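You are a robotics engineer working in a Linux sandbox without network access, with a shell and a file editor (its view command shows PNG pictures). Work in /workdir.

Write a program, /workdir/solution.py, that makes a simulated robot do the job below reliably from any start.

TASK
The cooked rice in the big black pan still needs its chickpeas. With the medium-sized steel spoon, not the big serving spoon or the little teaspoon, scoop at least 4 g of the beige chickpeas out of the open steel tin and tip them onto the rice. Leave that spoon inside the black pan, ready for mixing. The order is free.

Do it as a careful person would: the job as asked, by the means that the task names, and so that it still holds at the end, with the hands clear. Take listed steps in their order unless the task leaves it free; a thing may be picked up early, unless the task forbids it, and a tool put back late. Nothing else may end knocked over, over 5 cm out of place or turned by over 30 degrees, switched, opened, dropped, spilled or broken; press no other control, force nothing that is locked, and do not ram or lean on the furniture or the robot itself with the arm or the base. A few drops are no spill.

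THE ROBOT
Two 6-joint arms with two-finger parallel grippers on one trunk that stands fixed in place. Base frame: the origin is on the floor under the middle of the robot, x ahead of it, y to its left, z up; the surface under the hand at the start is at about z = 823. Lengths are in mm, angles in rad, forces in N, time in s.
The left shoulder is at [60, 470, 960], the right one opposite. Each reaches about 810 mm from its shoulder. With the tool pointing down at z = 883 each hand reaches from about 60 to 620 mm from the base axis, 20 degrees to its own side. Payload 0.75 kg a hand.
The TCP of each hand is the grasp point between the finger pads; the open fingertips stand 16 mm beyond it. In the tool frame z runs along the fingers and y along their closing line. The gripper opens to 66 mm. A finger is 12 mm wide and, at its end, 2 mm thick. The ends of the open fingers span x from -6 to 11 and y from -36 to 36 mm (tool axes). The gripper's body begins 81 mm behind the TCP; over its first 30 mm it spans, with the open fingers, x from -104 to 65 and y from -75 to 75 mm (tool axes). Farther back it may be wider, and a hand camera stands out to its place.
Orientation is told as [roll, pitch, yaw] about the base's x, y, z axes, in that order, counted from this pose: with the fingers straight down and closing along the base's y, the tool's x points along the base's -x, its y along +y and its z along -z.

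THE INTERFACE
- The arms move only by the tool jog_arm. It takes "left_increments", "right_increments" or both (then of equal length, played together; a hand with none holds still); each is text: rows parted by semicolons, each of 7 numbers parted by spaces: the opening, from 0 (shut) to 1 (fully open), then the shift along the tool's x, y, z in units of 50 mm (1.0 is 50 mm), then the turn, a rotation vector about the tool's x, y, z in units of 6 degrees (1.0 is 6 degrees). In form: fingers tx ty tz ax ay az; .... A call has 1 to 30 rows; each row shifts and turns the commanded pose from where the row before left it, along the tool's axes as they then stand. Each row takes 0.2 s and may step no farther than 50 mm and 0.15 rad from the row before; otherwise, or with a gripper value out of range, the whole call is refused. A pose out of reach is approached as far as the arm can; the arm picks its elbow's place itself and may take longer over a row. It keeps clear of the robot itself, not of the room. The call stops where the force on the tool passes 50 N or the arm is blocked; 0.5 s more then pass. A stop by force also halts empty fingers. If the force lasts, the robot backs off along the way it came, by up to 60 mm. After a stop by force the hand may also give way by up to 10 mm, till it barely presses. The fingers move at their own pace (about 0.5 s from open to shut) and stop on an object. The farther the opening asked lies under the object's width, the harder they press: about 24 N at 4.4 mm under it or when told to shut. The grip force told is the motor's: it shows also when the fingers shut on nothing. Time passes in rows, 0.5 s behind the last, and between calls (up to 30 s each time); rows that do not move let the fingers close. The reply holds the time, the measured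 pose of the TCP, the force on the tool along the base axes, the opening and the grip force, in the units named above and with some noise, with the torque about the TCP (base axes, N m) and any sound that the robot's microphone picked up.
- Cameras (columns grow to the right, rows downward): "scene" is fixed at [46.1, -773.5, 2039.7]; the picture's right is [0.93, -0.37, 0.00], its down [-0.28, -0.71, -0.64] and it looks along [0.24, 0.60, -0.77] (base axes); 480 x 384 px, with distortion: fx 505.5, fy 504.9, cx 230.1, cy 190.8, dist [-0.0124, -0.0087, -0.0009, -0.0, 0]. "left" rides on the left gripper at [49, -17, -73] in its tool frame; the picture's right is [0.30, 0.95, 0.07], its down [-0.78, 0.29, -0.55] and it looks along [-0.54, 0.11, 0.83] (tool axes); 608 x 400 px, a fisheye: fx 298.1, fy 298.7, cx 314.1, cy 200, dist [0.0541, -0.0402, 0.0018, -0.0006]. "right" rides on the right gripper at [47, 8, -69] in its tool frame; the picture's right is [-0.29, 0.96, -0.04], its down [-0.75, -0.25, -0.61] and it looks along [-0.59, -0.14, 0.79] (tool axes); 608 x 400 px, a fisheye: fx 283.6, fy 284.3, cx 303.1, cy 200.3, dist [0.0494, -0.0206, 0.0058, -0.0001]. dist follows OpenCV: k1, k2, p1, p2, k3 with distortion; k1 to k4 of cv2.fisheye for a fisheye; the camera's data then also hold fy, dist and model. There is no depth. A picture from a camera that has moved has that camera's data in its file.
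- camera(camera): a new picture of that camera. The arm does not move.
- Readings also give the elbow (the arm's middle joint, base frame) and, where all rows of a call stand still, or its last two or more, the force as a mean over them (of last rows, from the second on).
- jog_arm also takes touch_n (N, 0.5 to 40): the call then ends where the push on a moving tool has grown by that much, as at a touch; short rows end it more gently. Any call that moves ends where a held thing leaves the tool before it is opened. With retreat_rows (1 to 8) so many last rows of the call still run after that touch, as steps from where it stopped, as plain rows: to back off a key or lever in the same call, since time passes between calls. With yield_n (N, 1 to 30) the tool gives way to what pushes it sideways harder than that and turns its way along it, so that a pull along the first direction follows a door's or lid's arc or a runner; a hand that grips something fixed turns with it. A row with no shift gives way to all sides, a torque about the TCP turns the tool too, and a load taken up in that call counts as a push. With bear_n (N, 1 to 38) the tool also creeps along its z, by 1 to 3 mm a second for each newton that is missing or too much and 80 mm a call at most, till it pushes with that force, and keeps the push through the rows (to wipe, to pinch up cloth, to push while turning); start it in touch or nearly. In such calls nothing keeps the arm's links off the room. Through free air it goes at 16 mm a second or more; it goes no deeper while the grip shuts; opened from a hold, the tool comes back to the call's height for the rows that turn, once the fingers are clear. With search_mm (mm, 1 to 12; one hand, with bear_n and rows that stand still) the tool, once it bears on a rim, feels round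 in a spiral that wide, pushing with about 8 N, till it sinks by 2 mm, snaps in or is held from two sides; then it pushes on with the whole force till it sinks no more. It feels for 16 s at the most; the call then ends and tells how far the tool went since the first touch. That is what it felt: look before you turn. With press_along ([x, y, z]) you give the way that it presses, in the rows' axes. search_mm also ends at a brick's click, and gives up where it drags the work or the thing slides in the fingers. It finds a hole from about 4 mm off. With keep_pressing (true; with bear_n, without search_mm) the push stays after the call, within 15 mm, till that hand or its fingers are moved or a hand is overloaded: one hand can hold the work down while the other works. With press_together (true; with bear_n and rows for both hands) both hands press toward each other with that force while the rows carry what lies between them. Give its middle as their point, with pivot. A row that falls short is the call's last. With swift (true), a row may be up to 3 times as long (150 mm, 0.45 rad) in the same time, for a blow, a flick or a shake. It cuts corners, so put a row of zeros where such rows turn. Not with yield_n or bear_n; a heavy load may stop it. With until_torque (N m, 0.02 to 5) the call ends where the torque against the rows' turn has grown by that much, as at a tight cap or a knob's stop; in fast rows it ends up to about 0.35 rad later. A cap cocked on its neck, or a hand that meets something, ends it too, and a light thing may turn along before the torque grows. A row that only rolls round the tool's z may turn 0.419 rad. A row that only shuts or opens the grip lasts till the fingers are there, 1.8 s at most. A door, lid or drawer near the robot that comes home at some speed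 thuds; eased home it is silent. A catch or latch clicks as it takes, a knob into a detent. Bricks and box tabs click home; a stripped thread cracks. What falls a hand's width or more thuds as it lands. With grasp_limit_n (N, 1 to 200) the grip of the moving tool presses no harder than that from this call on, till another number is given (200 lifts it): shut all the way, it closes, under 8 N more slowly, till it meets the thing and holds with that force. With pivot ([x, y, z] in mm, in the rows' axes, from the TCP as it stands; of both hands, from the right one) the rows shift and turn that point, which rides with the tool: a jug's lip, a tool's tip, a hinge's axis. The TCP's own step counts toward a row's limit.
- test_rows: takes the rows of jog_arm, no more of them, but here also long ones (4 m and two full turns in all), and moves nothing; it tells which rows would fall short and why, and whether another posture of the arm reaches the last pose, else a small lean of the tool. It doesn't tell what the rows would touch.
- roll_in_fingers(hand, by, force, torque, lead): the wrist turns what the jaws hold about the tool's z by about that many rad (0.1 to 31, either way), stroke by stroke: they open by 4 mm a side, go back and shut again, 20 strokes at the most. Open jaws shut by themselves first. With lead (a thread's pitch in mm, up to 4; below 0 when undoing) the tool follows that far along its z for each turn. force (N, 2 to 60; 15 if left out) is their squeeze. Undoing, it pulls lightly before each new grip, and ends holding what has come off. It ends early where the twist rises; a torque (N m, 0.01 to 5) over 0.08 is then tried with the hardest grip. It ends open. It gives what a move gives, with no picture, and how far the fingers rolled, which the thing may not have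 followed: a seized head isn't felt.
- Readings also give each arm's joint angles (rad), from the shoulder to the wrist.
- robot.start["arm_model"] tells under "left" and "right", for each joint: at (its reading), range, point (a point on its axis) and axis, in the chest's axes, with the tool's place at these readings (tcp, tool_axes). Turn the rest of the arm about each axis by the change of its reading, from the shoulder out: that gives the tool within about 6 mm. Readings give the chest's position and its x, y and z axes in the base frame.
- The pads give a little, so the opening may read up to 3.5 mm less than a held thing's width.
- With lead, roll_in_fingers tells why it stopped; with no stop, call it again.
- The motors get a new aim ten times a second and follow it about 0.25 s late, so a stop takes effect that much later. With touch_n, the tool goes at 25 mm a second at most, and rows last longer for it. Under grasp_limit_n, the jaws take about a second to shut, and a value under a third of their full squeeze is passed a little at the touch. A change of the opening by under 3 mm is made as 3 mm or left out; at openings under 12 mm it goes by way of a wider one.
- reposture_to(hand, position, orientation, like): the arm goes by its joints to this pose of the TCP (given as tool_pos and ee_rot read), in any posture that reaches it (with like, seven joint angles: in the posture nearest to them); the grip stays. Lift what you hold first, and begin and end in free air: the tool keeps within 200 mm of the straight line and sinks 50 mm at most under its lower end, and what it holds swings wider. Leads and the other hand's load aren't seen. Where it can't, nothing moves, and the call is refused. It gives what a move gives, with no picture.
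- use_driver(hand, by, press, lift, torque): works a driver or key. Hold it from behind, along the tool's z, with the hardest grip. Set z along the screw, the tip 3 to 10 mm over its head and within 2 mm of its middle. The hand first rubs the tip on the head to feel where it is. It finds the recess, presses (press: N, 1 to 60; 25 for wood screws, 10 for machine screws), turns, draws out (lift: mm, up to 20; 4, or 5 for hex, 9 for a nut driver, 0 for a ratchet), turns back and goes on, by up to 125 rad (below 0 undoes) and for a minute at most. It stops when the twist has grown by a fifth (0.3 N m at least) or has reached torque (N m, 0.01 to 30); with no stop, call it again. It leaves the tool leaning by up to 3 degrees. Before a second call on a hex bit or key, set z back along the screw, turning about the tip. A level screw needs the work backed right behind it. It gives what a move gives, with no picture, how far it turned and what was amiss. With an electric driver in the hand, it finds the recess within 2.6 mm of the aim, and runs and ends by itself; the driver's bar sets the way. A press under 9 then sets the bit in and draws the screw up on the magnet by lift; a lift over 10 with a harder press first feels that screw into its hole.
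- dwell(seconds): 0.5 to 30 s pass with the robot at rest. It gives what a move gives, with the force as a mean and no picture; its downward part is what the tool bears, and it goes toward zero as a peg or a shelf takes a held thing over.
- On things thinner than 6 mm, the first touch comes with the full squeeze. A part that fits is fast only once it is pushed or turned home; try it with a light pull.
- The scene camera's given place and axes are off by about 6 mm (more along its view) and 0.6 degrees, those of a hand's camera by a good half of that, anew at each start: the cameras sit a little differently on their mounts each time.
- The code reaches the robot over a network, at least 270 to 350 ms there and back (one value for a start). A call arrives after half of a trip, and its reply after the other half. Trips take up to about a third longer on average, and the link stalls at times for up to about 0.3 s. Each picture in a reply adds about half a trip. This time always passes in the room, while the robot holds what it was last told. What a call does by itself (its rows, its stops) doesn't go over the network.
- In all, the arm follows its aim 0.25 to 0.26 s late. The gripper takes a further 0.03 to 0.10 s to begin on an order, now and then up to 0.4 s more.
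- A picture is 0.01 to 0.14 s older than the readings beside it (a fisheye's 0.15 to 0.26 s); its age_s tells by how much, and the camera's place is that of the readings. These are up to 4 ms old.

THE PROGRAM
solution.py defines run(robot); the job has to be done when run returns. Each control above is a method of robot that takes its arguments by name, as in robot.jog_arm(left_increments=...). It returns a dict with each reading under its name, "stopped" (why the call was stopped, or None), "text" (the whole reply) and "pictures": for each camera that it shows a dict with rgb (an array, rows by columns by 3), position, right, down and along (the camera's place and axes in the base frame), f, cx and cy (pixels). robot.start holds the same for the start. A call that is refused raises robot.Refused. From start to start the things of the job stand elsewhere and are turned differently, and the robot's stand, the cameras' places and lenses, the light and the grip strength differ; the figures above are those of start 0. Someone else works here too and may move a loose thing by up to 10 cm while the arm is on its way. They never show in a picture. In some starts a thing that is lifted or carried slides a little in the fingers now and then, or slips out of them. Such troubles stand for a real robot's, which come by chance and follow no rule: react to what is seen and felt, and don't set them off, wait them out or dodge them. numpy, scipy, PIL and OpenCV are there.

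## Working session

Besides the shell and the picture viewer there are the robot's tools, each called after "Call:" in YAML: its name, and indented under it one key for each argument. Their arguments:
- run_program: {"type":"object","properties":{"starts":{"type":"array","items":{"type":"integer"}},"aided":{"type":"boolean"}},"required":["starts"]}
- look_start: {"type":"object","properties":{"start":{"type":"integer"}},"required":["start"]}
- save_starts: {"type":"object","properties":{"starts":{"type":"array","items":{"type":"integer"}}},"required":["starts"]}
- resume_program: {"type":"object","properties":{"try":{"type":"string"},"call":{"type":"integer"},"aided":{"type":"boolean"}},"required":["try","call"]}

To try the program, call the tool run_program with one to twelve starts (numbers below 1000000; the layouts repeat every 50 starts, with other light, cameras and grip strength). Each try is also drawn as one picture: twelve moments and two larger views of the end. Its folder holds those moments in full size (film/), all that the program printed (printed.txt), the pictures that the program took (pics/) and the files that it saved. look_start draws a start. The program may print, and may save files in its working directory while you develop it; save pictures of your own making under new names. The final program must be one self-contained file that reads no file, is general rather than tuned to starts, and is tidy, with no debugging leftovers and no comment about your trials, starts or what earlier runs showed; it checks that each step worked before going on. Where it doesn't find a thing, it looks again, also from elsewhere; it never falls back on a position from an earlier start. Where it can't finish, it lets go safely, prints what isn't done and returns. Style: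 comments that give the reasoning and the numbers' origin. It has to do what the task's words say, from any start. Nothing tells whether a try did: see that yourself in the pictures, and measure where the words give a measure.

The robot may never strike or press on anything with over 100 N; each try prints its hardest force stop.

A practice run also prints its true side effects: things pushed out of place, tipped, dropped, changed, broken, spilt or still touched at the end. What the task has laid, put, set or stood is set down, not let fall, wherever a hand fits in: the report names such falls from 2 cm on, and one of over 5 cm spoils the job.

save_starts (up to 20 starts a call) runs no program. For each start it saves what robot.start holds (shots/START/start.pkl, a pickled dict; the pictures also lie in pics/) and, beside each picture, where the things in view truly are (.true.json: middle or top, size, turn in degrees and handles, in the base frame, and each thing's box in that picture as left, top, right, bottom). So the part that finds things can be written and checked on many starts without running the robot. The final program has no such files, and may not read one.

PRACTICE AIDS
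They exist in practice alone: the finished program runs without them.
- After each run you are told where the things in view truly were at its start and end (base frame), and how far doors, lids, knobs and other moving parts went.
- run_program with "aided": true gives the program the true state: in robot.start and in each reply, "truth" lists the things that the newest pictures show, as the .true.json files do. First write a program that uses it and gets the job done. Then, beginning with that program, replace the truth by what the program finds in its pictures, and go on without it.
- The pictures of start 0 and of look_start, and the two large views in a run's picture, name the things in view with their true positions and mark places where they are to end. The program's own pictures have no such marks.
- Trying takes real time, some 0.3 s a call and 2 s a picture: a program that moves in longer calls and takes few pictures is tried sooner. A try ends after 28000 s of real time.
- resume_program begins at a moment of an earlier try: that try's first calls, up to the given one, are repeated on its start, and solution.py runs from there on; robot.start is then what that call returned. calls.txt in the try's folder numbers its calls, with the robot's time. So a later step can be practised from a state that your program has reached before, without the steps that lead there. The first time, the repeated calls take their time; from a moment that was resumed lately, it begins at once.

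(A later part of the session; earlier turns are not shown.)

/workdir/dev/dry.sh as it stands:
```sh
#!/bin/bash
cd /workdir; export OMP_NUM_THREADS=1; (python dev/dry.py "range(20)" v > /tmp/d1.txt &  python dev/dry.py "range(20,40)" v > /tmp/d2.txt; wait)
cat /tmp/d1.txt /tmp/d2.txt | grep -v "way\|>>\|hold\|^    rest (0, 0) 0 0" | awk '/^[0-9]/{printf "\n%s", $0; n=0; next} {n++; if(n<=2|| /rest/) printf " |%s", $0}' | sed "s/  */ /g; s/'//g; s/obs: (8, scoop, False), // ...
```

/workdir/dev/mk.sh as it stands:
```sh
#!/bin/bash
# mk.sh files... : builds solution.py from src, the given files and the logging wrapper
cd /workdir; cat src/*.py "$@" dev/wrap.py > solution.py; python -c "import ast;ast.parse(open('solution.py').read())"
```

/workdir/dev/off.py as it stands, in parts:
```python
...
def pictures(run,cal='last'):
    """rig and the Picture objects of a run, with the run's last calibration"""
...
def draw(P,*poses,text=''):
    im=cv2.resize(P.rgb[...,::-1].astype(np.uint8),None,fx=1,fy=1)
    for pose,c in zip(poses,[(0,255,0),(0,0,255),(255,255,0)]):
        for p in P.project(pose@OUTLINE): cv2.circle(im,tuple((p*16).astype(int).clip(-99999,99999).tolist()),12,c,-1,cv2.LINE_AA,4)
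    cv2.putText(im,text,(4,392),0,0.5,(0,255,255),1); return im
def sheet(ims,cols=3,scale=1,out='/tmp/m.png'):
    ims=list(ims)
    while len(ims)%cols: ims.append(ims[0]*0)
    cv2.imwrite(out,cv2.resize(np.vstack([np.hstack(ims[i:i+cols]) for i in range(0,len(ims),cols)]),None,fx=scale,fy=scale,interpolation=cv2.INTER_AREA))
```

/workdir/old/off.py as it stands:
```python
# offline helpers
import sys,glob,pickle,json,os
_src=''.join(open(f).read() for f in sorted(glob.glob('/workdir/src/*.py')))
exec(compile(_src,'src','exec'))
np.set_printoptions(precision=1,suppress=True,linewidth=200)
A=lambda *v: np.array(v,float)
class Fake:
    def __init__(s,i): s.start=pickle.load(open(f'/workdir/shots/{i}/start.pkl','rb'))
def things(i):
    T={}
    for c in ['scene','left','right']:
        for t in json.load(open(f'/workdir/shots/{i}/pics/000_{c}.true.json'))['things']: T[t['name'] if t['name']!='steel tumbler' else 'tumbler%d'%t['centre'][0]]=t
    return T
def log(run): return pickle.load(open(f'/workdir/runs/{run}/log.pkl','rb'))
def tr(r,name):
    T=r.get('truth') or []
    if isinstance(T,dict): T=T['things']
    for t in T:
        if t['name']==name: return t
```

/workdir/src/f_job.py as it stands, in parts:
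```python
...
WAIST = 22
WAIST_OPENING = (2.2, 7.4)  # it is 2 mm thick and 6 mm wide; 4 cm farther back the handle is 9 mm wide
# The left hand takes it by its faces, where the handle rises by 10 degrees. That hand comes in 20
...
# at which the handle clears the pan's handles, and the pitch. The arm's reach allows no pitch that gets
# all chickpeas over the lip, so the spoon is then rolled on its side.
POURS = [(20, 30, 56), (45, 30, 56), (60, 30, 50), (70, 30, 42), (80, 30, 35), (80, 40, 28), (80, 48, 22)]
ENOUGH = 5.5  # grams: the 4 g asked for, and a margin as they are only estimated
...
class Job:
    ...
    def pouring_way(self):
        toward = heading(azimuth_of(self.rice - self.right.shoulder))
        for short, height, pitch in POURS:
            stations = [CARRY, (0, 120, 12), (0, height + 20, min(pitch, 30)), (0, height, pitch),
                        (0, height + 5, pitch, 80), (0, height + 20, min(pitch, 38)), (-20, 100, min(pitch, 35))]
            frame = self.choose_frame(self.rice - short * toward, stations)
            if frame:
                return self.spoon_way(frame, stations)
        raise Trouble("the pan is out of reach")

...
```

Call:
run_program:
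  starts: [73,18,4,22]
  aided: true

```text
start 73: the program ran to its end; ended at 515 s after 190 calls; force stops 0; side effects: none; picture: runs/046_start73/film.png
truly, at the start (base frame, mm): spoon middle [453.0, -209.0, 832.0], turned -143.0 degrees; chickpea tin middle [456.0, -71.0, 873.0], turned 101.0 degrees; black cooking pan middle [609.0, 253.0, 880.0], turned -90.0 degrees
truly, at the end (base frame, mm): spoon middle [589.0, 264.0, 871.0], turned 32.0 degrees; chickpea tin middle [475.0, -65.0, 873.0], turned 99.0 degrees; black cooking pan middle [609.0, 253.0, 880.0], turned -90.0 degrees; top left drawer unit drawer middle [641.0, 307.0, 694.0], slid to 0.0 (shut 0.0, open 475.0); chickpea tin lid middle [754.0, 497.0, 831.0], turned -96.0 degrees; tea pan middle [389.0, -747.0, 872.0], turned -96.0 degrees; steel rice spoon middle [545.0, -443.0, 835.0], turned -68.0 degrees; rice cooker heat dial middle [898.0, 170.0, 875.0], turned to 210.0 degrees (shut 210.0, open 0.0); steel tumbler middle [694.0, -72.0, 869.0], turned -61.0 degrees
truly, parts that move: large burner knob turns from 0 (shut) to 180 (open) degrees: 0 at the start, 0 to 0 on the way, 0 at the end; left pot cupboard door turns from 0 (shut) to 108 (open) degrees: 0 at the start, 0 to 0 on the way, 0 at the end; top left drawer unit drawer slides from 0 (shut) to 475 (open) mm: 0 at the start, 0 to 0 on the way, 0 at the end; rice cooker heat dial turns from 210 (shut) to 0 (open) degrees: 210 at the start, 210 to 210 on the way, 210 at the end; blender speed dial turns from 0 (shut) to 120 (open) degrees: 0 at the start, 0 to 0 on the way, 0 at the end
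About 0.8 g of chickpeas show on the rice.
About 0.8 g of chickpeas show on the rice.
About 1.5 g of chickpeas show on the rice.
About 2.9 g of chickpeas show on the rice.
Not done: 4 g of chickpeas have not been seen on the rice.
The spoon lies in the pan.

start 18: the program ran to its end; ended at 436 s after 172 calls; force stops 0; side effects: none; picture: runs/046_start18/film.png
truly, at the start (base frame, mm): spoon middle [530.0, -241.0, 829.0], turned 9.0 degrees; chickpea tin middle [464.0, -52.0, 870.0], turned -119.0 degrees; black cooking pan middle [581.0, 274.0, 877.0], turned -79.0 degrees; tea pan middle [572.0, -733.0, 869.0], turned -86.0 degrees
truly, at the end (base frame, mm): spoon middle [582.0, 273.0, 872.0], turned 66.0 degrees; chickpea tin middle [466.0, -48.0, 870.0], turned -121.0 degrees; black cooking pan middle [581.0, 274.0, 877.0], turned -79.0 degrees; top left drawer unit drawer middle [648.0, 347.0, 691.0], slid to 0.0 (shut 0.0, open 475.0); chickpea tin lid middle [755.0, 555.0, 828.0], turned -95.0 degrees; steel tumbler middle [722.0, -26.0, 866.0], turned -145.0 degrees
truly, parts that move: left pot cupboard door turns from 0 (shut) to 108 (open) degrees: 0 at the start, 0 to 0 on the way, 0 at the end; rice cooker heat dial turns from 210 (shut) to 0 (open) degrees: 210 at the start, 210 to 210 on the way, 210 at the end; second left drawer unit drawer slides from 0 (shut) to 475 (open) mm: 0 at the start, 0 to 0 on the way, 0 at the end; blender speed dial turns from 0 (shut) to 120 (open) degrees: 0 at the start, 0 to 0 on the way, 0 at the end; top left drawer unit drawer slides from 0 (shut) to 475 (open) mm: 0 at the start, 0 to 0 on the way, 0 at the end
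About 2.0 g of chickpeas show on the rice.
About 2.5 g of chickpeas show on the rice.
About 7.0 g of chickpeas show on the rice.
The spoon lies in the pan.

start 4: the program ran to its end; ended at 358 s after 135 calls; force stops 0; side effects: none; picture: runs/046_start4/film.png
truly, at the start (base frame, mm): spoon middle [328.0, -164.0, 821.0], turned 165.0 degrees; chickpea tin middle [348.0, 62.0, 862.0], turned 93.0 degrees; black cooking pan middle [421.0, 354.0, 869.0], turned -1.0 degrees; tea pan middle [333.0, -653.0, 862.0], turned -93.0 degrees; steel rice spoon middle [491.0, -369.0, 824.0], turned -80.0 degrees; large burner knob middle [616.0, -494.0, 858.0], turned to 0.0 degrees (shut 0.0, open 180.0)
truly, at the end (base frame, mm): spoon middle [425.0, 358.0, 861.0], turned 36.0 degrees; chickpea tin middle [350.0, 63.0, 862.0], turned 94.0 degrees; black cooking pan middle [421.0, 354.0, 869.0], turned -1.0 degrees; tea pan middle [333.0, -653.0, 862.0], turned -93.0 degrees; steel rice spoon middle [491.0, -369.0, 824.0], turned -80.0 degrees
truly, parts that move: large burner knob turns from 0 (shut) to 180 (open) degrees: 0 at the start, 0 to 0 on the way, 0 at the end; left pot cupboard door turns from 0 (shut) to 108 (open) degrees: 0 at the start, 0 to 0 on the way, 0 at the end; top left drawer unit drawer slides from 0 (shut) to 475 (open) mm: 0 at the start, 0 to 0 on the way, 0 at the end; rice cooker heat dial turns from 210 (shut) to 0 (open) degrees: 210 at the start, 210 to 210 on the way, 210 at the end
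About 3.8 g of chickpeas show on the rice.
About 7.1 g of chickpeas show on the rice.
The spoon lies in the pan.

start 22: the program ran to its end; ended at 278 s after 104 calls; force stops 0; side effects: none; picture: runs/046_start22/film.png
truly, at the start (base frame, mm): spoon middle [401.0, -286.0, 832.0], turned 6.0 degrees; chickpea tin middle [478.0, -131.0, 873.0], turned 173.0 degrees; black cooking pan middle [504.0, 122.0, 879.0], turned 117.0 degrees; steel tumbler middle [606.0, -155.0, 869.0], turned -59.0 degrees; steel tumbler middle [599.0, -262.0, 869.0], turned -60.0 degrees
truly, at the end (base frame, mm): spoon middle [487.0, 134.0, 876.0], turned 60.0 degrees; chickpea tin middle [481.0, -129.0, 873.0], turned 174.0 degrees; black cooking pan middle [504.0, 122.0, 879.0], turned 117.0 degrees; top left drawer unit drawer middle [535.0, 229.0, 694.0], slid to 0.0 (shut 0.0, open 475.0); rice cooker heat dial middle [806.0, 123.0, 875.0], turned to 210.0 degrees (shut 210.0, open 0.0); steel tumbler middle [606.0, -155.0, 869.0], turned -59.0 degrees; chickpea tin lid middle [656.0, 483.0, 831.0], turned -60.0 degrees
truly, parts that move: rice cooker heat dial turns from 210 (shut) to 0 (open) degrees: 210 at the start, 210 to 210 on the way, 210 at the end; top left drawer unit drawer slides from 0 (shut) to 475 (open) mm: 0 at the start, 0 to 0 on the way, 0 at the end; large burner knob turns from 0 (shut) to 180 (open) degrees: 0 at the start, 0 to 0 on the way, 0 at the end; left pot cupboard door turns from 0 (shut) to 108 (open) degrees: 0 at the start, 0 to 0 on the way, 0 at the end; blender speed dial turns from 0 (shut) to 120 (open) degrees: 0 at the start, 0 to 0 on the way, 0 at the end
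About 6.6 g of chickpeas show on the rice.
The spoon lies in the pan.
```

```bash
cd /workdir && cat > /tmp/v.py <<'E'
exec(open('/workdir/dev/off.py').read())
ims=[]
for run in ('046_start73','046_start18','046_start4'):
    rig,P=pictures(run)
    ims+=[draw(p,text=f'{run} {p.n}') for p in P if 'weigh' in p.tag][:2]
sheet(ims,2,1)
E
python /tmp/v.py; grep -h "^sides\|^spot\|^hold" runs/046*/trace.txt | sed 's/array//g; s/  */ /g'; python dev/flip2.py 46 46
```

```text
spot (([ 533.1, -243. , 819.8]), ([ 9.2, -0.2, -4.6])) 0.85 1.0 [0.52, 0.53]
sides 1 [-1.8 1.5 0.3] [-2.9 0.8 0.9] 0.94
hold right [-10. 0. 180.]
spot (([584.9, 274. , 863.9]), ([66.9, 0.9, 0. ])) 0.66 1.0 [0.34, 0.44]
spot (([ 398.6, -286.5, 823.2]), ([ 5.6, 0.2, -5.6])) 0.79 1.0 [0.53, 0.53]
sides 2 [-1.2 1.2 -0.1] [-3.2 0.4 0.3] 0.88
hold right [ 0. 0. 180.]
spot (([484.8, 132.5, 866.7]), ([59.4, -0.3, -0. ])) 0.65 1.0 [0.24, 0.42]
spot (([ 327.6, -166.4, 812.6]), ([165. , 0.6, -0.1])) 0.81 1.0 [0.56, 0.56]
sides 2 [ 1.1 -0.9 -0.4] [ 1.1 -0.5 0. ] 0.92
hold right [ 0. 0. 180.]
spot (([429.1, 356.8, 855.8]), ([35.2, 1.8, 0.1])) 0.58 1.0 [0.36, 0.44]
spot (([ 456.1, -208.9, 822.8]), ([-142.1, 0.8, 3.5])) 0.81 1.0 [0.52, 0.53]
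sides 2 [-0.3 -1.7 0.2] [ 2.2 0.3 -0.7] 0.88
hold right [ 0. 0. 180.]
spot (([591. , 266.4, 862.9]), ([33.6, -1.1, -0. ])) 0.56 1.0 [0.37, 0.46]
046_start22 #60 x16 y-0.4 z12 t0 -> op3.7 y-0.7 t0 -> take_over/shut_on_spoon/grip False
4 least opening of good ones [2.9, 3.3, 3.6]
|y| [(0, 1, 2), (0.5, 0, 2), (1, 0, 0), (1.5, 0, 0), (2, 0, 0), (3, 0, 0)]
tilt before [(0, 1, 4), (2, 0, 0), (10, 0, 0)]
tilt at shut [(0, 1, 2), (4, 0, 0), (8, 0, 2), (12, 0, 0), (16, 0, 0), (22, 0, 0)]
z [(0, 0, 0), (7.5, 0, 1), (9, 0, 1), (11, 1, 2), (13, 0, 0), (15, 0, 0)]
0.3 0.4183300132670378
```

View /tmp/m.png

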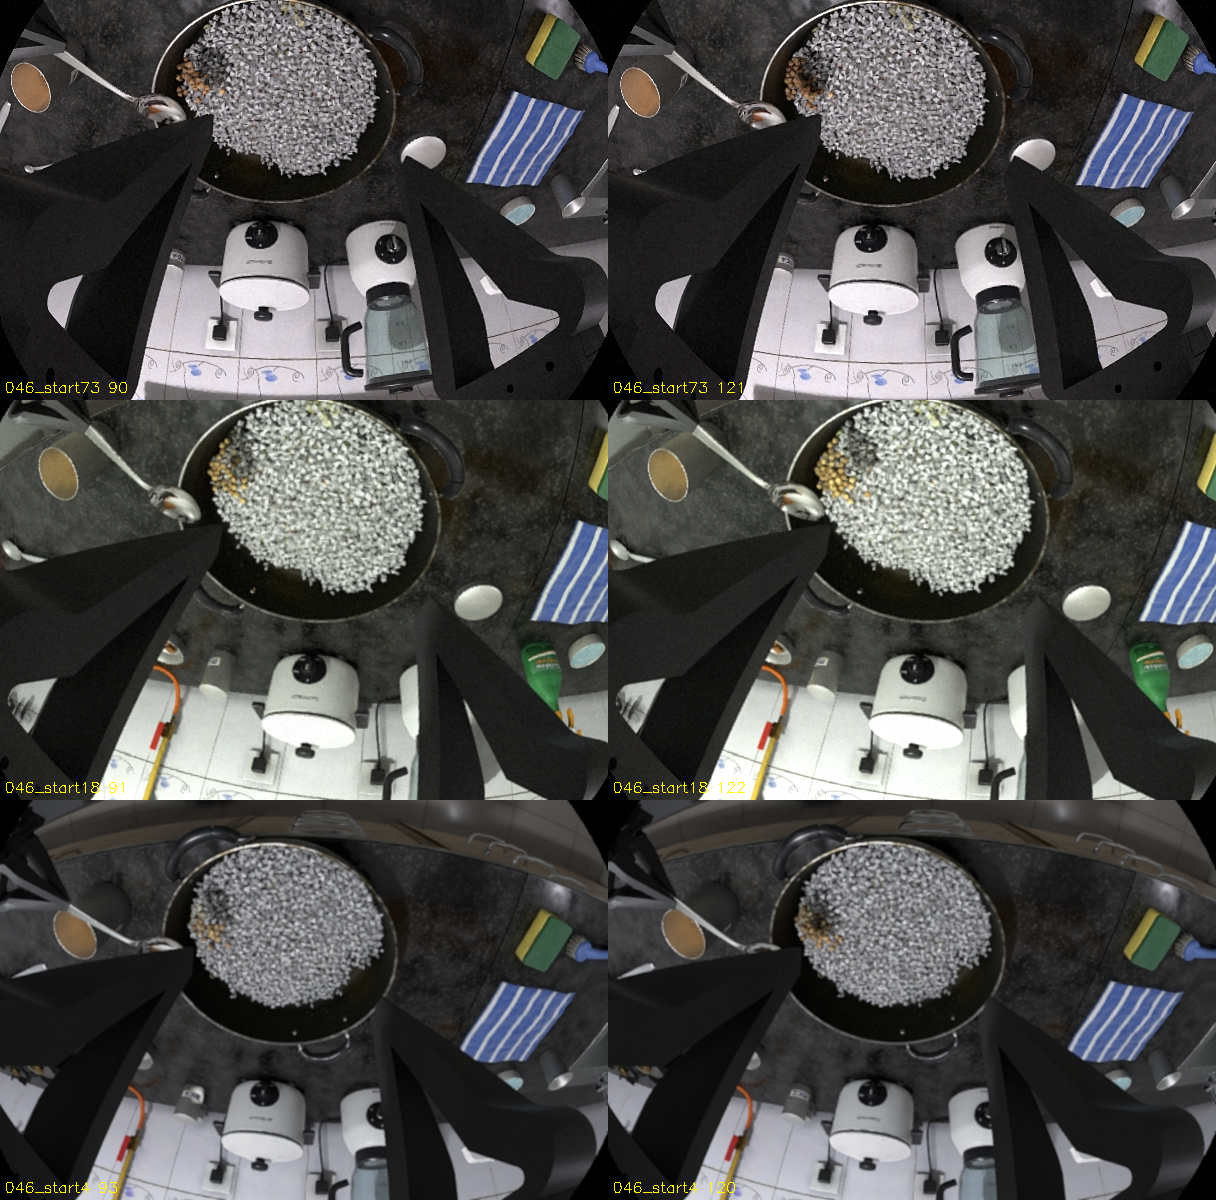

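```bash
cd /workdir && python - <<'E'
p='src/f_job.py'; s=open(p).read()
def rep(a,b):
    global s
    assert s.count(a)==1,(s.count(a),a)
    s=s.replace(a,b)
rep('''WAIST_OPENING = (2.2, 7.4)  # it is 2 mm thick and 6 mm wide; 4 cm farther back the handle is 9 mm wide''',
'''WAIST_OPENING = (2.0, 7.4)  # it is 2 mm thick and 6 mm wide; 4 cm farther back the handle is 9 mm wide''')
rep('''# all chickpeas over the lip, so the spoon is then rolled on its side.
POURS = [(20, 30, 56), (45, 30, 56), (60, 30, 50), (70, 30, 42), (80, 30, 35), (80, 40, 28), (80, 48, 22)]''',
'''# all chickpeas over the lip, so the spoon is then rolled on its side; the rest lands 30 mm behind the tip.
POURS = [(20, 30, 56), (45, 30, 56), (55, 30, 50), (55, 30, 42), (55, 30, 35), (55, 35, 28), (55, 42, 22), (80, 48, 22)]''')
rep("(-20, 100, min(pitch, 35))","(-50, 110, min(pitch, 35))")
open(p,'w').write(s)
E
for a in 0 14 -14; do ASIDE=$a dev/dry.sh | grep -c ok; grep -h FAIL /tmp/d[12].txt; grep -h "way" /tmp/d[12].txt | grep -v "42, 76" | sed 's/.*\] //' | sort | uniq -c | awk '{printf "%sx[%s %s%s] ", $1,$2,$4,$5}'; echo; done; cat dev/heap.py
```

```text
40
2x[-12 30,35)] 3x[-12 30,56)] 3x[-15 30,35)] 2x[-15 30,42)] 3x[-15 30,50)] 11x[-15 30,56)] 2x[-25 30,50)] 14x[-25 30,56)] 
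40
1x[-12 30,35)] 1x[-12 30,42)] 2x[-12 30,56)] 4x[-15 30,42)] 5x[-15 30,50)] 6x[-15 30,56)] 4x[-15 42,22)] 8x[-25 30,56)] 4x[-4 30,56)] 5x[-8 30,56)] 
40
2x[-20 30,35)] 2x[-20 30,50)] 8x[-20 30,56)] 1x[-25 30,35)] 1x[-25 30,42)] 2x[-25 30,50)] 22x[-25 30,56)] 2x[-25 42,22)] 
# heap.py runs... : plan views of the rice in the weighing pictures
exec(open('/workdir/dev/off.py').read())
ims=[]
for run in sys.argv[2:]:
    rig,Ps=pictures(run); L=log(run)
    for P in Ps:
        if not P.tag.endswith(('attempt/look','weigh/look')): continue
        e=[e for e in L if e['n']<P.n and 'state' in e][-1]; rice=A(*e['state']['job']['rice'][1])
        g=grid(150,150,0.5)+rice; px=P.project(g).astype(np.float32)
        im=cv2.remap(P.rgb[...,::-1].astype(np.uint8),px[...,0],px[...,1],cv2.INTER_CUBIC); cv2.putText(im,f"{run[9:]} #{P.n}",(2,14),0,0.5,(0,255,255),1); ims.append(im)
        if sys.argv[1]=='first': break
sheet(ims,2 if len(ims)<5 else 3,1 if len(ims)<5 else 0.8)
```

```bash
cd /workdir && dev/mk.sh && echo built
```

```text
built
```

Call:
run_program:
  starts: [123,68,54,50,105,67,77,133,52,70,62,65]
  aided: true

```text
start 123: the program ran to its end; ended at 355 s after 137 calls; force stops 0; side effects: none; picture: runs/047_start123/film.png
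truly, at the start (base frame, mm): spoon middle [453.0, -209.0, 832.0], turned -143.0 degrees; chickpea tin middle [456.0, -71.0, 873.0], turned 101.0 degrees; black cooking pan middle [609.0, 252.0, 880.0], turned -90.0 degrees
truly, at the end (base frame, mm): spoon middle [566.0, 265.0, 871.0], turned 71.0 degrees; chickpea tin middle [455.0, -71.0, 873.0], turned 101.0 degrees; black cooking pan middle [609.0, 252.0, 880.0], turned -90.0 degrees; top left drawer unit drawer middle [641.0, 306.0, 694.0], slid to 0.0 (shut 0.0, open 475.0); chickpea tin lid middle [754.0, 497.0, 831.0], turned -96.0 degrees; tea pan middle [389.0, -747.0, 872.0], turned -96.0 degrees; steel rice spoon middle [544.0, -443.0, 835.0], turned -68.0 degrees; rice cooker heat dial middle [898.0, 170.0, 875.0], turned to 210.0 degrees (shut 210.0, open 0.0); steel tumbler middle [694.0, -72.0, 869.0], turned -61.0 degrees
truly, parts that move: large burner knob turns from 0 (shut) to 180 (open) degrees: 0 at the start, 0 to 0 on the way, 0 at the end; left pot cupboard door turns from 0 (shut) to 108 (open) degrees: 0 at the start, 0 to 0 on the way, 0 at the end; top left drawer unit drawer slides from 0 (shut) to 475 (open) mm: 0 at the start, 0 to 0 on the way, 0 at the end; rice cooker heat dial turns from 210 (shut) to 0 (open) degrees: 210 at the start, 210 to 210 on the way, 210 at the end; blender speed dial turns from 0 (shut) to 120 (open) degrees: 0 at the start, 0 to 0 on the way, 0 at the end
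About 5.0 g of chickpeas show on the rice.
About 11.4 g of chickpeas show on the rice.
The spoon lies in the pan.

start 68: the program ran to its end; ended at 283 s after 108 calls; force stops 0; side effects: none; picture: runs/047_start68/film.png
truly, at the start (base frame, mm): spoon middle [530.0, -241.0, 829.0], turned 9.0 degrees; chickpea tin middle [464.0, -52.0, 870.0], turned -119.0 degrees; black cooking pan middle [581.0, 274.0, 877.0], turned -79.0 degrees
truly, at the end (base frame, mm): spoon middle [577.0, 272.0, 871.0], turned 65.0 degrees; chickpea tin middle [463.0, -52.0, 870.0], turned -119.0 degrees; black cooking pan middle [581.0, 274.0, 877.0], turned -79.0 degrees; top left drawer unit drawer middle [648.0, 347.0, 691.0], slid to 0.0 (shut 0.0, open 475.0); chickpea tin lid middle [755.0, 555.0, 828.0], turned -95.0 degrees
truly, parts that move: left pot cupboard door turns from 0 (shut) to 108 (open) degrees: 0 at the start, 0 to 0 on the way, 0 at the end; rice cooker heat dial turns from 210 (shut) to 0 (open) degrees: 210 at the start, 210 to 210 on the way, 210 at the end; second left drawer unit drawer slides from 0 (shut) to 475 (open) mm: 0 at the start, 0 to 0 on the way, 0 at the end; blender speed dial turns from 0 (shut) to 120 (open) degrees: 0 at the start, 0 to 0 on the way, 0 at the end; top left drawer unit drawer slides from 0 (shut) to 475 (open) mm: 0 at the start, 0 to 0 on the way, 0 at the end
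About 13.6 g of chickpeas show on the rice.
The spoon lies in the pan.

start 54: the program ran to its end; ended at 349 s after 135 calls; force stops 0; side effects: none; picture: runs/047_start54/film.png
truly, at the start (base frame, mm): spoon middle [328.0, -164.0, 821.0], turned 165.0 degrees; chickpea tin middle [348.0, 62.0, 862.0], turned 93.0 degrees; black cooking pan middle [421.0, 354.0, 869.0], turned -1.0 degrees; tea pan middle [333.0, -653.0, 862.0], turned -93.0 degrees; steel rice spoon middle [491.0, -369.0, 824.0], turned -80.0 degrees; large burner knob middle [616.0, -494.0, 858.0], turned to 0.0 degrees (shut 0.0, open 180.0)
truly, at the end (base frame, mm): spoon middle [423.0, 358.0, 861.0], turned 37.0 degrees; chickpea tin middle [350.0, 63.0, 862.0], turned 93.0 degrees; black cooking pan middle [421.0, 354.0, 869.0], turned -1.0 degrees; tea pan middle [333.0, -653.0, 862.0], turned -93.0 degrees; steel rice spoon middle [491.0, -369.0, 824.0], turned -80.0 degrees
truly, parts that move: large burner knob turns from 0 (shut) to 180 (open) degrees: 0 at the start, 0 to 0 on the way, 0 at the end; left pot cupboard door turns from 0 (shut) to 108 (open) degrees: 0 at the start, 0 to 0 on the way, 0 at the end; top left drawer unit drawer slides from 0 (shut) to 475 (open) mm: 0 at the start, 0 to 0 on the way, 0 at the end; rice cooker heat dial turns from 210 (shut) to 0 (open) degrees: 210 at the start, 210 to 210 on the way, 210 at the end
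About 4.5 g of chickpeas show on the rice.
About 8.6 g of chickpeas show on the rice.
The spoon lies in the pan.

start 50: the program ran to its end; ended at 282 s after 108 calls; force stops 0; side effects: none; picture: runs/047_start50/film.png
truly, at the start (base frame, mm): spoon middle [408.0, -154.0, 832.0], turned 168.0 degrees; chickpea tin middle [490.0, -2.0, 873.0], turned -65.0 degrees; black cooking pan middle [470.0, 329.0, 880.0], turned -54.0 degrees; tea pan middle [438.0, -619.0, 872.0], turned -65.0 degrees; steel tumbler middle [573.0, 77.0, 869.0], turned -73.0 degrees
truly, at the end (base frame, mm): spoon middle [471.0, 329.0, 874.0], turned 50.0 degrees; chickpea tin middle [490.0, -2.0, 873.0], turned -65.0 degrees; black cooking pan middle [470.0, 329.0, 880.0], turned -54.0 degrees; tea pan middle [438.0, -619.0, 872.0], turned -65.0 degrees; top left drawer unit drawer middle [503.0, 433.0, 694.0], slid to 0.0 (shut 0.0, open 475.0); steel tumbler middle [573.0, 77.0, 869.0], turned -73.0 degrees; chickpea tin lid middle [637.0, 627.0, 831.0], turned -42.0 degrees; rice cooker heat dial middle [780.0, 345.0, 875.0], turned to 210.0 degrees (shut 210.0, open 0.0)
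truly, parts that move: large burner knob turns from 0 (shut) to 180 (open) degrees: 0 at the start, 0 to 0 on the way, 0 at the end; left pot cupboard door turns from 0 (shut) to 108 (open) degrees: 0 at the start, 0 to 0 on the way, 0 at the end; rice cooker heat dial turns from 210 (shut) to 0 (open) degrees: 210 at the start, 210 to 210 on the way, 210 at the end; top left drawer unit drawer slides from 0 (shut) to 475 (open) mm: 0 at the start, 0 to 0 on the way, 0 at the end
About 6.1 g of chickpeas show on the rice.
The spoon lies in the pan.

start 105: the program ran to its end; ended at 302 s after 120 calls; force stops 0; side effects: none; picture: runs/047_start105/film.png
truly, at the start (base frame, mm): spoon middle [515.0, -178.0, 819.0], turned -148.0 degrees; chickpea tin middle [506.0, -10.0, 861.0], turned 44.0 degrees; black cooking pan middle [585.0, 238.0, 867.0], turned -169.0 degrees
truly, at the end (base frame, mm): spoon middle [568.0, 241.0, 861.0], turned 70.0 degrees; chickpea tin middle [507.0, -9.0, 861.0], turned 44.0 degrees; black cooking pan middle [585.0, 238.0, 867.0], turned -169.0 degrees; top left drawer unit drawer middle [681.0, 354.0, 682.0], slid to 0.0 (shut 0.0, open 475.0); steel tumbler middle [686.0, -55.0, 857.0], turned -98.0 degrees; chickpea tin lid middle [791.0, 501.0, 818.0], turned -83.0 degrees; tea pan middle [492.0, -713.0, 860.0], turned -93.0 degrees
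truly, parts that move: large burner knob turns from 0 (shut) to 180 (open) degrees: 0 at the start, 0 to 0 on the way, 0 at the end; left pot cupboard door turns from 0 (shut) to 108 (open) degrees: 0 at the start, 0 to 0 on the way, 0 at the end; top left drawer unit drawer slides from 0 (shut) to 475 (open) mm: 0 at the start, 0 to 0 on the way, 0 at the end; rice cooker heat dial turns from 210 (shut) to 0 (open) degrees: 210 at the start, 210 to 210 on the way, 210 at the end
About 10.2 g of chickpeas show on the rice.
The spoon lies in the pan.

start 67: the program ran to its end; ended at 280 s after 109 calls; force stops 0; side effects: none; picture: runs/047_start67/film.png
truly, at the start (base frame, mm): spoon middle [421.0, -159.0, 831.0], turned 155.0 degrees; chickpea tin middle [445.0, 16.0, 872.0], turned -12.0 degrees; black cooking pan middle [410.0, 295.0, 879.0], turned -63.0 degrees; tea pan middle [509.0, -710.0, 871.0], turned -83.0 degrees
truly, at the end (base frame, mm): spoon middle [408.0, 301.0, 873.0], turned 59.0 degrees; chickpea tin middle [445.0, 17.0, 872.0], turned -12.0 degrees; black cooking pan middle [410.0, 295.0, 879.0], turned -63.0 degrees; top left drawer unit drawer middle [522.0, 373.0, 693.0], slid to 0.0 (shut 0.0, open 475.0); tea pan middle [509.0, -710.0, 871.0], turned -83.0 degrees; sponge middle [321.0, 727.0, 838.0]
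truly, parts that move: left pot cupboard door turns from 0 (shut) to 108 (open) degrees: 0 at the start, 0 to 0 on the way, 0 at the end; top left drawer unit drawer slides from 0 (shut) to 475 (open) mm: 0 at the start, 0 to 0 on the way, 0 at the end; rice cooker heat dial turns from 210 (shut) to 0 (open) degrees: 210 at the start, 210 to 210 on the way, 210 at the end; blender speed dial turns from 0 (shut) to 120 (open) degrees: 0 at the start, 0 to 0 on the way, 0 at the end; second left drawer unit drawer slides from 0 (shut) to 475 (open) mm: 0 at the start, 0 to 0 on the way, 0 at the end
About 9.7 g of chickpeas show on the rice.
The spoon lies in the pan.

start 77: the program ran to its end; ended at 272 s after 106 calls; force stops 0; side effects: none; picture: runs/047_start77/film.png
truly, at the start (base frame, mm): spoon middle [438.0, -250.0, 825.0], turned -36.0 degrees; chickpea tin middle [522.0, -61.0, 867.0], turned 62.0 degrees; black cooking pan middle [519.0, 231.0, 873.0], turned -82.0 degrees; steel tumbler middle [628.0, -48.0, 863.0], turned -109.0 degrees
truly, at the end (base frame, mm): spoon middle [518.0, 235.0, 868.0], turned 62.0 degrees; chickpea tin middle [529.0, -64.0, 867.0], turned 56.0 degrees; black cooking pan middle [519.0, 231.0, 873.0], turned -82.0 degrees; chickpea tin lid middle [641.0, 469.0, 824.0], turned -112.0 degrees; top left drawer unit drawer middle [575.0, 329.0, 688.0], slid to 0.0 (shut 0.0, open 475.0); steel tumbler middle [628.0, -48.0, 863.0], turned -109.0 degrees
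truly, parts that move: large burner knob turns from 0 (shut) to 180 (open) degrees: 0 at the start, 0 to 0 on the way, 0 at the end; left pot cupboard door turns from 0 (shut) to 108 (open) degrees: 0 at the start, 0 to 0 on the way, 0 at the end; rice cooker heat dial turns from 210 (shut) to 0 (open) degrees: 210 at the start, 210 to 210 on the way, 210 at the end; top left drawer unit drawer slides from 0 (shut) to 475 (open) mm: 0 at the start, 0 to 0 on the way, 0 at the end
About 12.4 g of chickpeas show on the rice.
The spoon lies in the pan.

start 133: the program ran to its end; ended at 702 s after 279 calls; force stops 0; side effects: none; picture: runs/047_start133/film.png
truly, at the start (base frame, mm): spoon middle [504.0, -192.0, 826.0], turned -168.0 degrees; chickpea tin middle [434.0, -24.0, 867.0], turned -177.0 degrees; black cooking pan middle [431.0, 267.0, 874.0], turned -96.0 degrees; steel tumbler middle [630.0, -62.0, 863.0], turned -47.0 degrees
truly, at the end (base frame, mm): spoon middle [464.0, 231.0, 859.0], turned 150.0 degrees; chickpea tin middle [433.0, -24.0, 867.0], turned -177.0 degrees; black cooking pan middle [431.0, 267.0, 874.0], turned -96.0 degrees; sponge middle [384.0, 688.0, 833.0]; tea pan middle [456.0, -760.0, 866.0], turned -88.0 degrees
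truly, parts that move: large burner knob turns from 0 (shut) to 180 (open) degrees: 0 at the start, 0 to 0 on the way, 0 at the end; left pot cupboard door turns from 0 (shut) to 108 (open) degrees: 0 at the start, 0 to 0 on the way, 0 at the end; top left drawer unit drawer slides from 0 (shut) to 475 (open) mm: 0 at the start, 0 to 0 on the way, 0 at the end
Trouble: the spoon is no longer where it was.
Trouble: the spoon is not in view.
Trouble: the spoon is not in view.
Trouble: the spoon is not in view.
Trouble: the spoon is not in view.
About 6.8 g of chickpeas show on the rice.
Trouble: the right arm stopped: stopped in row 10 (right hand): the held thing left the tool; the commanded pose is now the measured one.
Trouble: the spoon is not in view.
Trouble: the spoon is not in view.
Not done: the spoon has not been laid in the pan.

start 52: the program ran to its end; ended at 347 s after 144 calls; force stops 0; side effects: none; picture: runs/047_start52/film.png
truly, at the start (base frame, mm): spoon middle [401.0, -351.0, 836.0], turned -166.0 degrees; chickpea tin middle [458.0, -198.0, 878.0], turned -109.0 degrees; black cooking pan middle [440.0, 55.0, 884.0], turned -71.0 degrees; steel tumbler middle [595.0, -224.0, 874.0], turned -59.0 degrees; steel tumbler middle [624.0, -334.0, 874.0], turned -45.0 degrees
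truly, at the end (base frame, mm): spoon middle [430.0, 71.0, 878.0], turned 38.0 degrees; chickpea tin middle [452.0, -198.0, 878.0], turned -109.0 degrees; black cooking pan middle [440.0, 55.0, 884.0], turned -71.0 degrees; steel rice spoon middle [480.0, -570.0, 839.0], turned -94.0 degrees; top left drawer unit drawer middle [531.0, 179.0, 699.0], slid to 0.0 (shut 0.0, open 475.0)
truly, parts that move: top left drawer unit drawer slides from 0 (shut) to 475 (open) mm: 0 at the start, 0 to 0 on the way, 0 at the end; rice cooker heat dial turns from 210 (shut) to 0 (open) degrees: 210 at the start, 210 to 210 on the way, 210 at the end; large burner knob turns from 0 (shut) to 180 (open) degrees: 0 at the start, 0 to 0 on the way, 0 at the end; left pot cupboard door turns from 0 (shut) to 108 (open) degrees: 0 at the start, 0 to 0 on the way, 0 at the end; blender speed dial turns from 0 (shut) to 120 (open) degrees: 0 at the start, 0 to 0 on the way, 0 at the end
Trouble: the spoon is no longer where it was.
About 11.8 g of chickpeas show on the rice.
The spoon lies in the pan.

start 70: the program ran to its end; ended at 277 s after 109 calls; force stops 0; side effects: none; picture: runs/047_start70/film.png
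truly, at the start (base frame, mm): spoon middle [375.0, -301.0, 830.0], turned -172.0 degrees; chickpea tin middle [349.0, -163.0, 871.0], turned -144.0 degrees; black cooking pan middle [389.0, 107.0, 878.0], turned -161.0 degrees; steel tumbler middle [560.0, -68.0, 867.0], turned -58.0 degrees; steel tumbler middle [644.0, -149.0, 867.0], turned -141.0 degrees
truly, at the end (base frame, mm): spoon middle [389.0, 109.0, 871.0], turned 37.0 degrees; chickpea tin middle [351.0, -162.0, 871.0], turned -144.0 degrees; black cooking pan middle [389.0, 107.0, 878.0], turned -161.0 degrees; steel tumbler middle [560.0, -68.0, 867.0], turned -58.0 degrees; top left drawer unit drawer middle [494.0, 284.0, 692.0], slid to 0.0 (shut 0.0, open 475.0); tea pan middle [427.0, -797.0, 871.0], turned -86.0 degrees; steel rice spoon middle [555.0, -506.0, 833.0], turned -74.0 degrees
truly, parts that move: rice cooker heat dial turns from 210 (shut) to 0 (open) degrees: 210 at the start, 210 to 210 on the way, 210 at the end; top left drawer unit drawer slides from 0 (shut) to 475 (open) mm: 0 at the start, 0 to 0 on the way, 0 at the end; large burner knob turns from 0 (shut) to 180 (open) degrees: 0 at the start, 0 to 0 on the way, 0 at the end; left pot cupboard door turns from 0 (shut) to 108 (open) degrees: 0 at the start, 0 to 0 on the way, 0 at the end; blender speed dial turns from 0 (shut) to 120 (open) degrees: 0 at the start, 0 to 0 on the way, 0 at the end; second left drawer unit drawer slides from 0 (shut) to 475 (open) mm: 0 at the start, 0 to 0 on the way, 0 at the end
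About 10.2 g of chickpeas show on the rice.
The spoon lies in the pan.

start 62: the program ran to its end; ended at 368 s after 152 calls; force stops 0; side effects: none; picture: runs/047_start62/film.png
truly, at the start (base frame, mm): spoon middle [469.0, -304.0, 832.0], turned 98.0 degrees; chickpea tin middle [352.0, -124.0, 873.0], turned -167.0 degrees; black cooking pan middle [435.0, 176.0, 879.0], turned 108.0 degrees; steel tumbler middle [544.0, -95.0, 869.0], turned -133.0 degrees; steel tumbler middle [613.0, -179.0, 869.0], turned -143.0 degrees
truly, at the end (base frame, mm): spoon middle [436.0, 177.0, 875.0], turned 70.0 degrees; chickpea tin middle [353.0, -124.0, 873.0], turned -167.0 degrees; black cooking pan middle [435.0, 176.0, 879.0], turned 108.0 degrees; chickpea tin lid middle [581.0, 419.0, 831.0], turned -42.0 degrees; top left drawer unit drawer middle [473.0, 256.0, 694.0], slid to 0.0 (shut 0.0, open 475.0); steel rice spoon middle [517.0, -495.0, 835.0], turned -98.0 degrees; steel tumbler middle [544.0, -95.0, 869.0], turned -133.0 degrees; rice cooker heat dial middle [748.0, 162.0, 875.0], turned to 210.0 degrees (shut 210.0, open 0.0); tea pan middle [396.0, -799.0, 872.0], turned -127.0 degrees
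truly, parts that move: rice cooker heat dial turns from 210 (shut) to 0 (open) degrees: 210 at the start, 210 to 210 on the way, 210 at the end; blender speed dial turns from 0 (shut) to 120 (open) degrees: 0 at the start, 0 to 0 on the way, 0 at the end; top left drawer unit drawer slides from 0 (shut) to 475 (open) mm: 0 at the start, 0 to 0 on the way, 0 at the end
Trouble: the right arm stopped: stopped in row 6 (right hand): the held thing left the tool; the commanded pose is now the measured one.
About 12.1 g of chickpeas show on the rice.
The spoon lies in the pan.

start 65: the program ran to its end; ended at 294 s after 112 calls; force stops 0; side effects: none; picture: runs/047_start65/film.png
truly, at the start (base frame, mm): spoon middle [299.0, -345.0, 838.0], turned 70.0 degrees; chickpea tin middle [381.0, -171.0, 879.0], turned -166.0 degrees; black cooking pan middle [350.0, 133.0, 886.0], turned -100.0 degrees; steel tumbler middle [498.0, -334.0, 875.0], turned -53.0 degrees; steel tumbler middle [558.0, -176.0, 875.0], turned -71.0 degrees
truly, at the end (base frame, mm): spoon middle [348.0, 137.0, 879.0], turned 35.0 degrees; chickpea tin middle [391.0, -170.0, 879.0], turned -167.0 degrees; black cooking pan middle [350.0, 133.0, 886.0], turned -100.0 degrees; steel tumbler middle [498.0, -334.0, 875.0], turned -53.0 degrees; steel rice spoon middle [464.0, -586.0, 841.0], turned -46.0 degrees; chickpea tin lid middle [613.0, 369.0, 837.0], turned -123.0 degrees; sponge middle [320.0, 582.0, 846.0]; teaspoon middle [562.0, -452.0, 834.0], turned -95.0 degrees; tea pan middle [299.0, -867.0, 879.0], turned -92.0 degrees
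truly, parts that move: top left drawer unit drawer slides from 0 (shut) to 475 (open) mm: 0 at the start, 0 to 0 on the way, 0 at the end; rice cooker heat dial turns from 210 (shut) to 0 (open) degrees: 210 at the start, 210 to 210 on the way, 210 at the end; blender speed dial turns from 0 (shut) to 120 (open) degrees: 0 at the start, 0 to 0 on the way, 0 at the end
About 14.8 g of chickpeas show on the rice.
The spoon lies in the pan.
```

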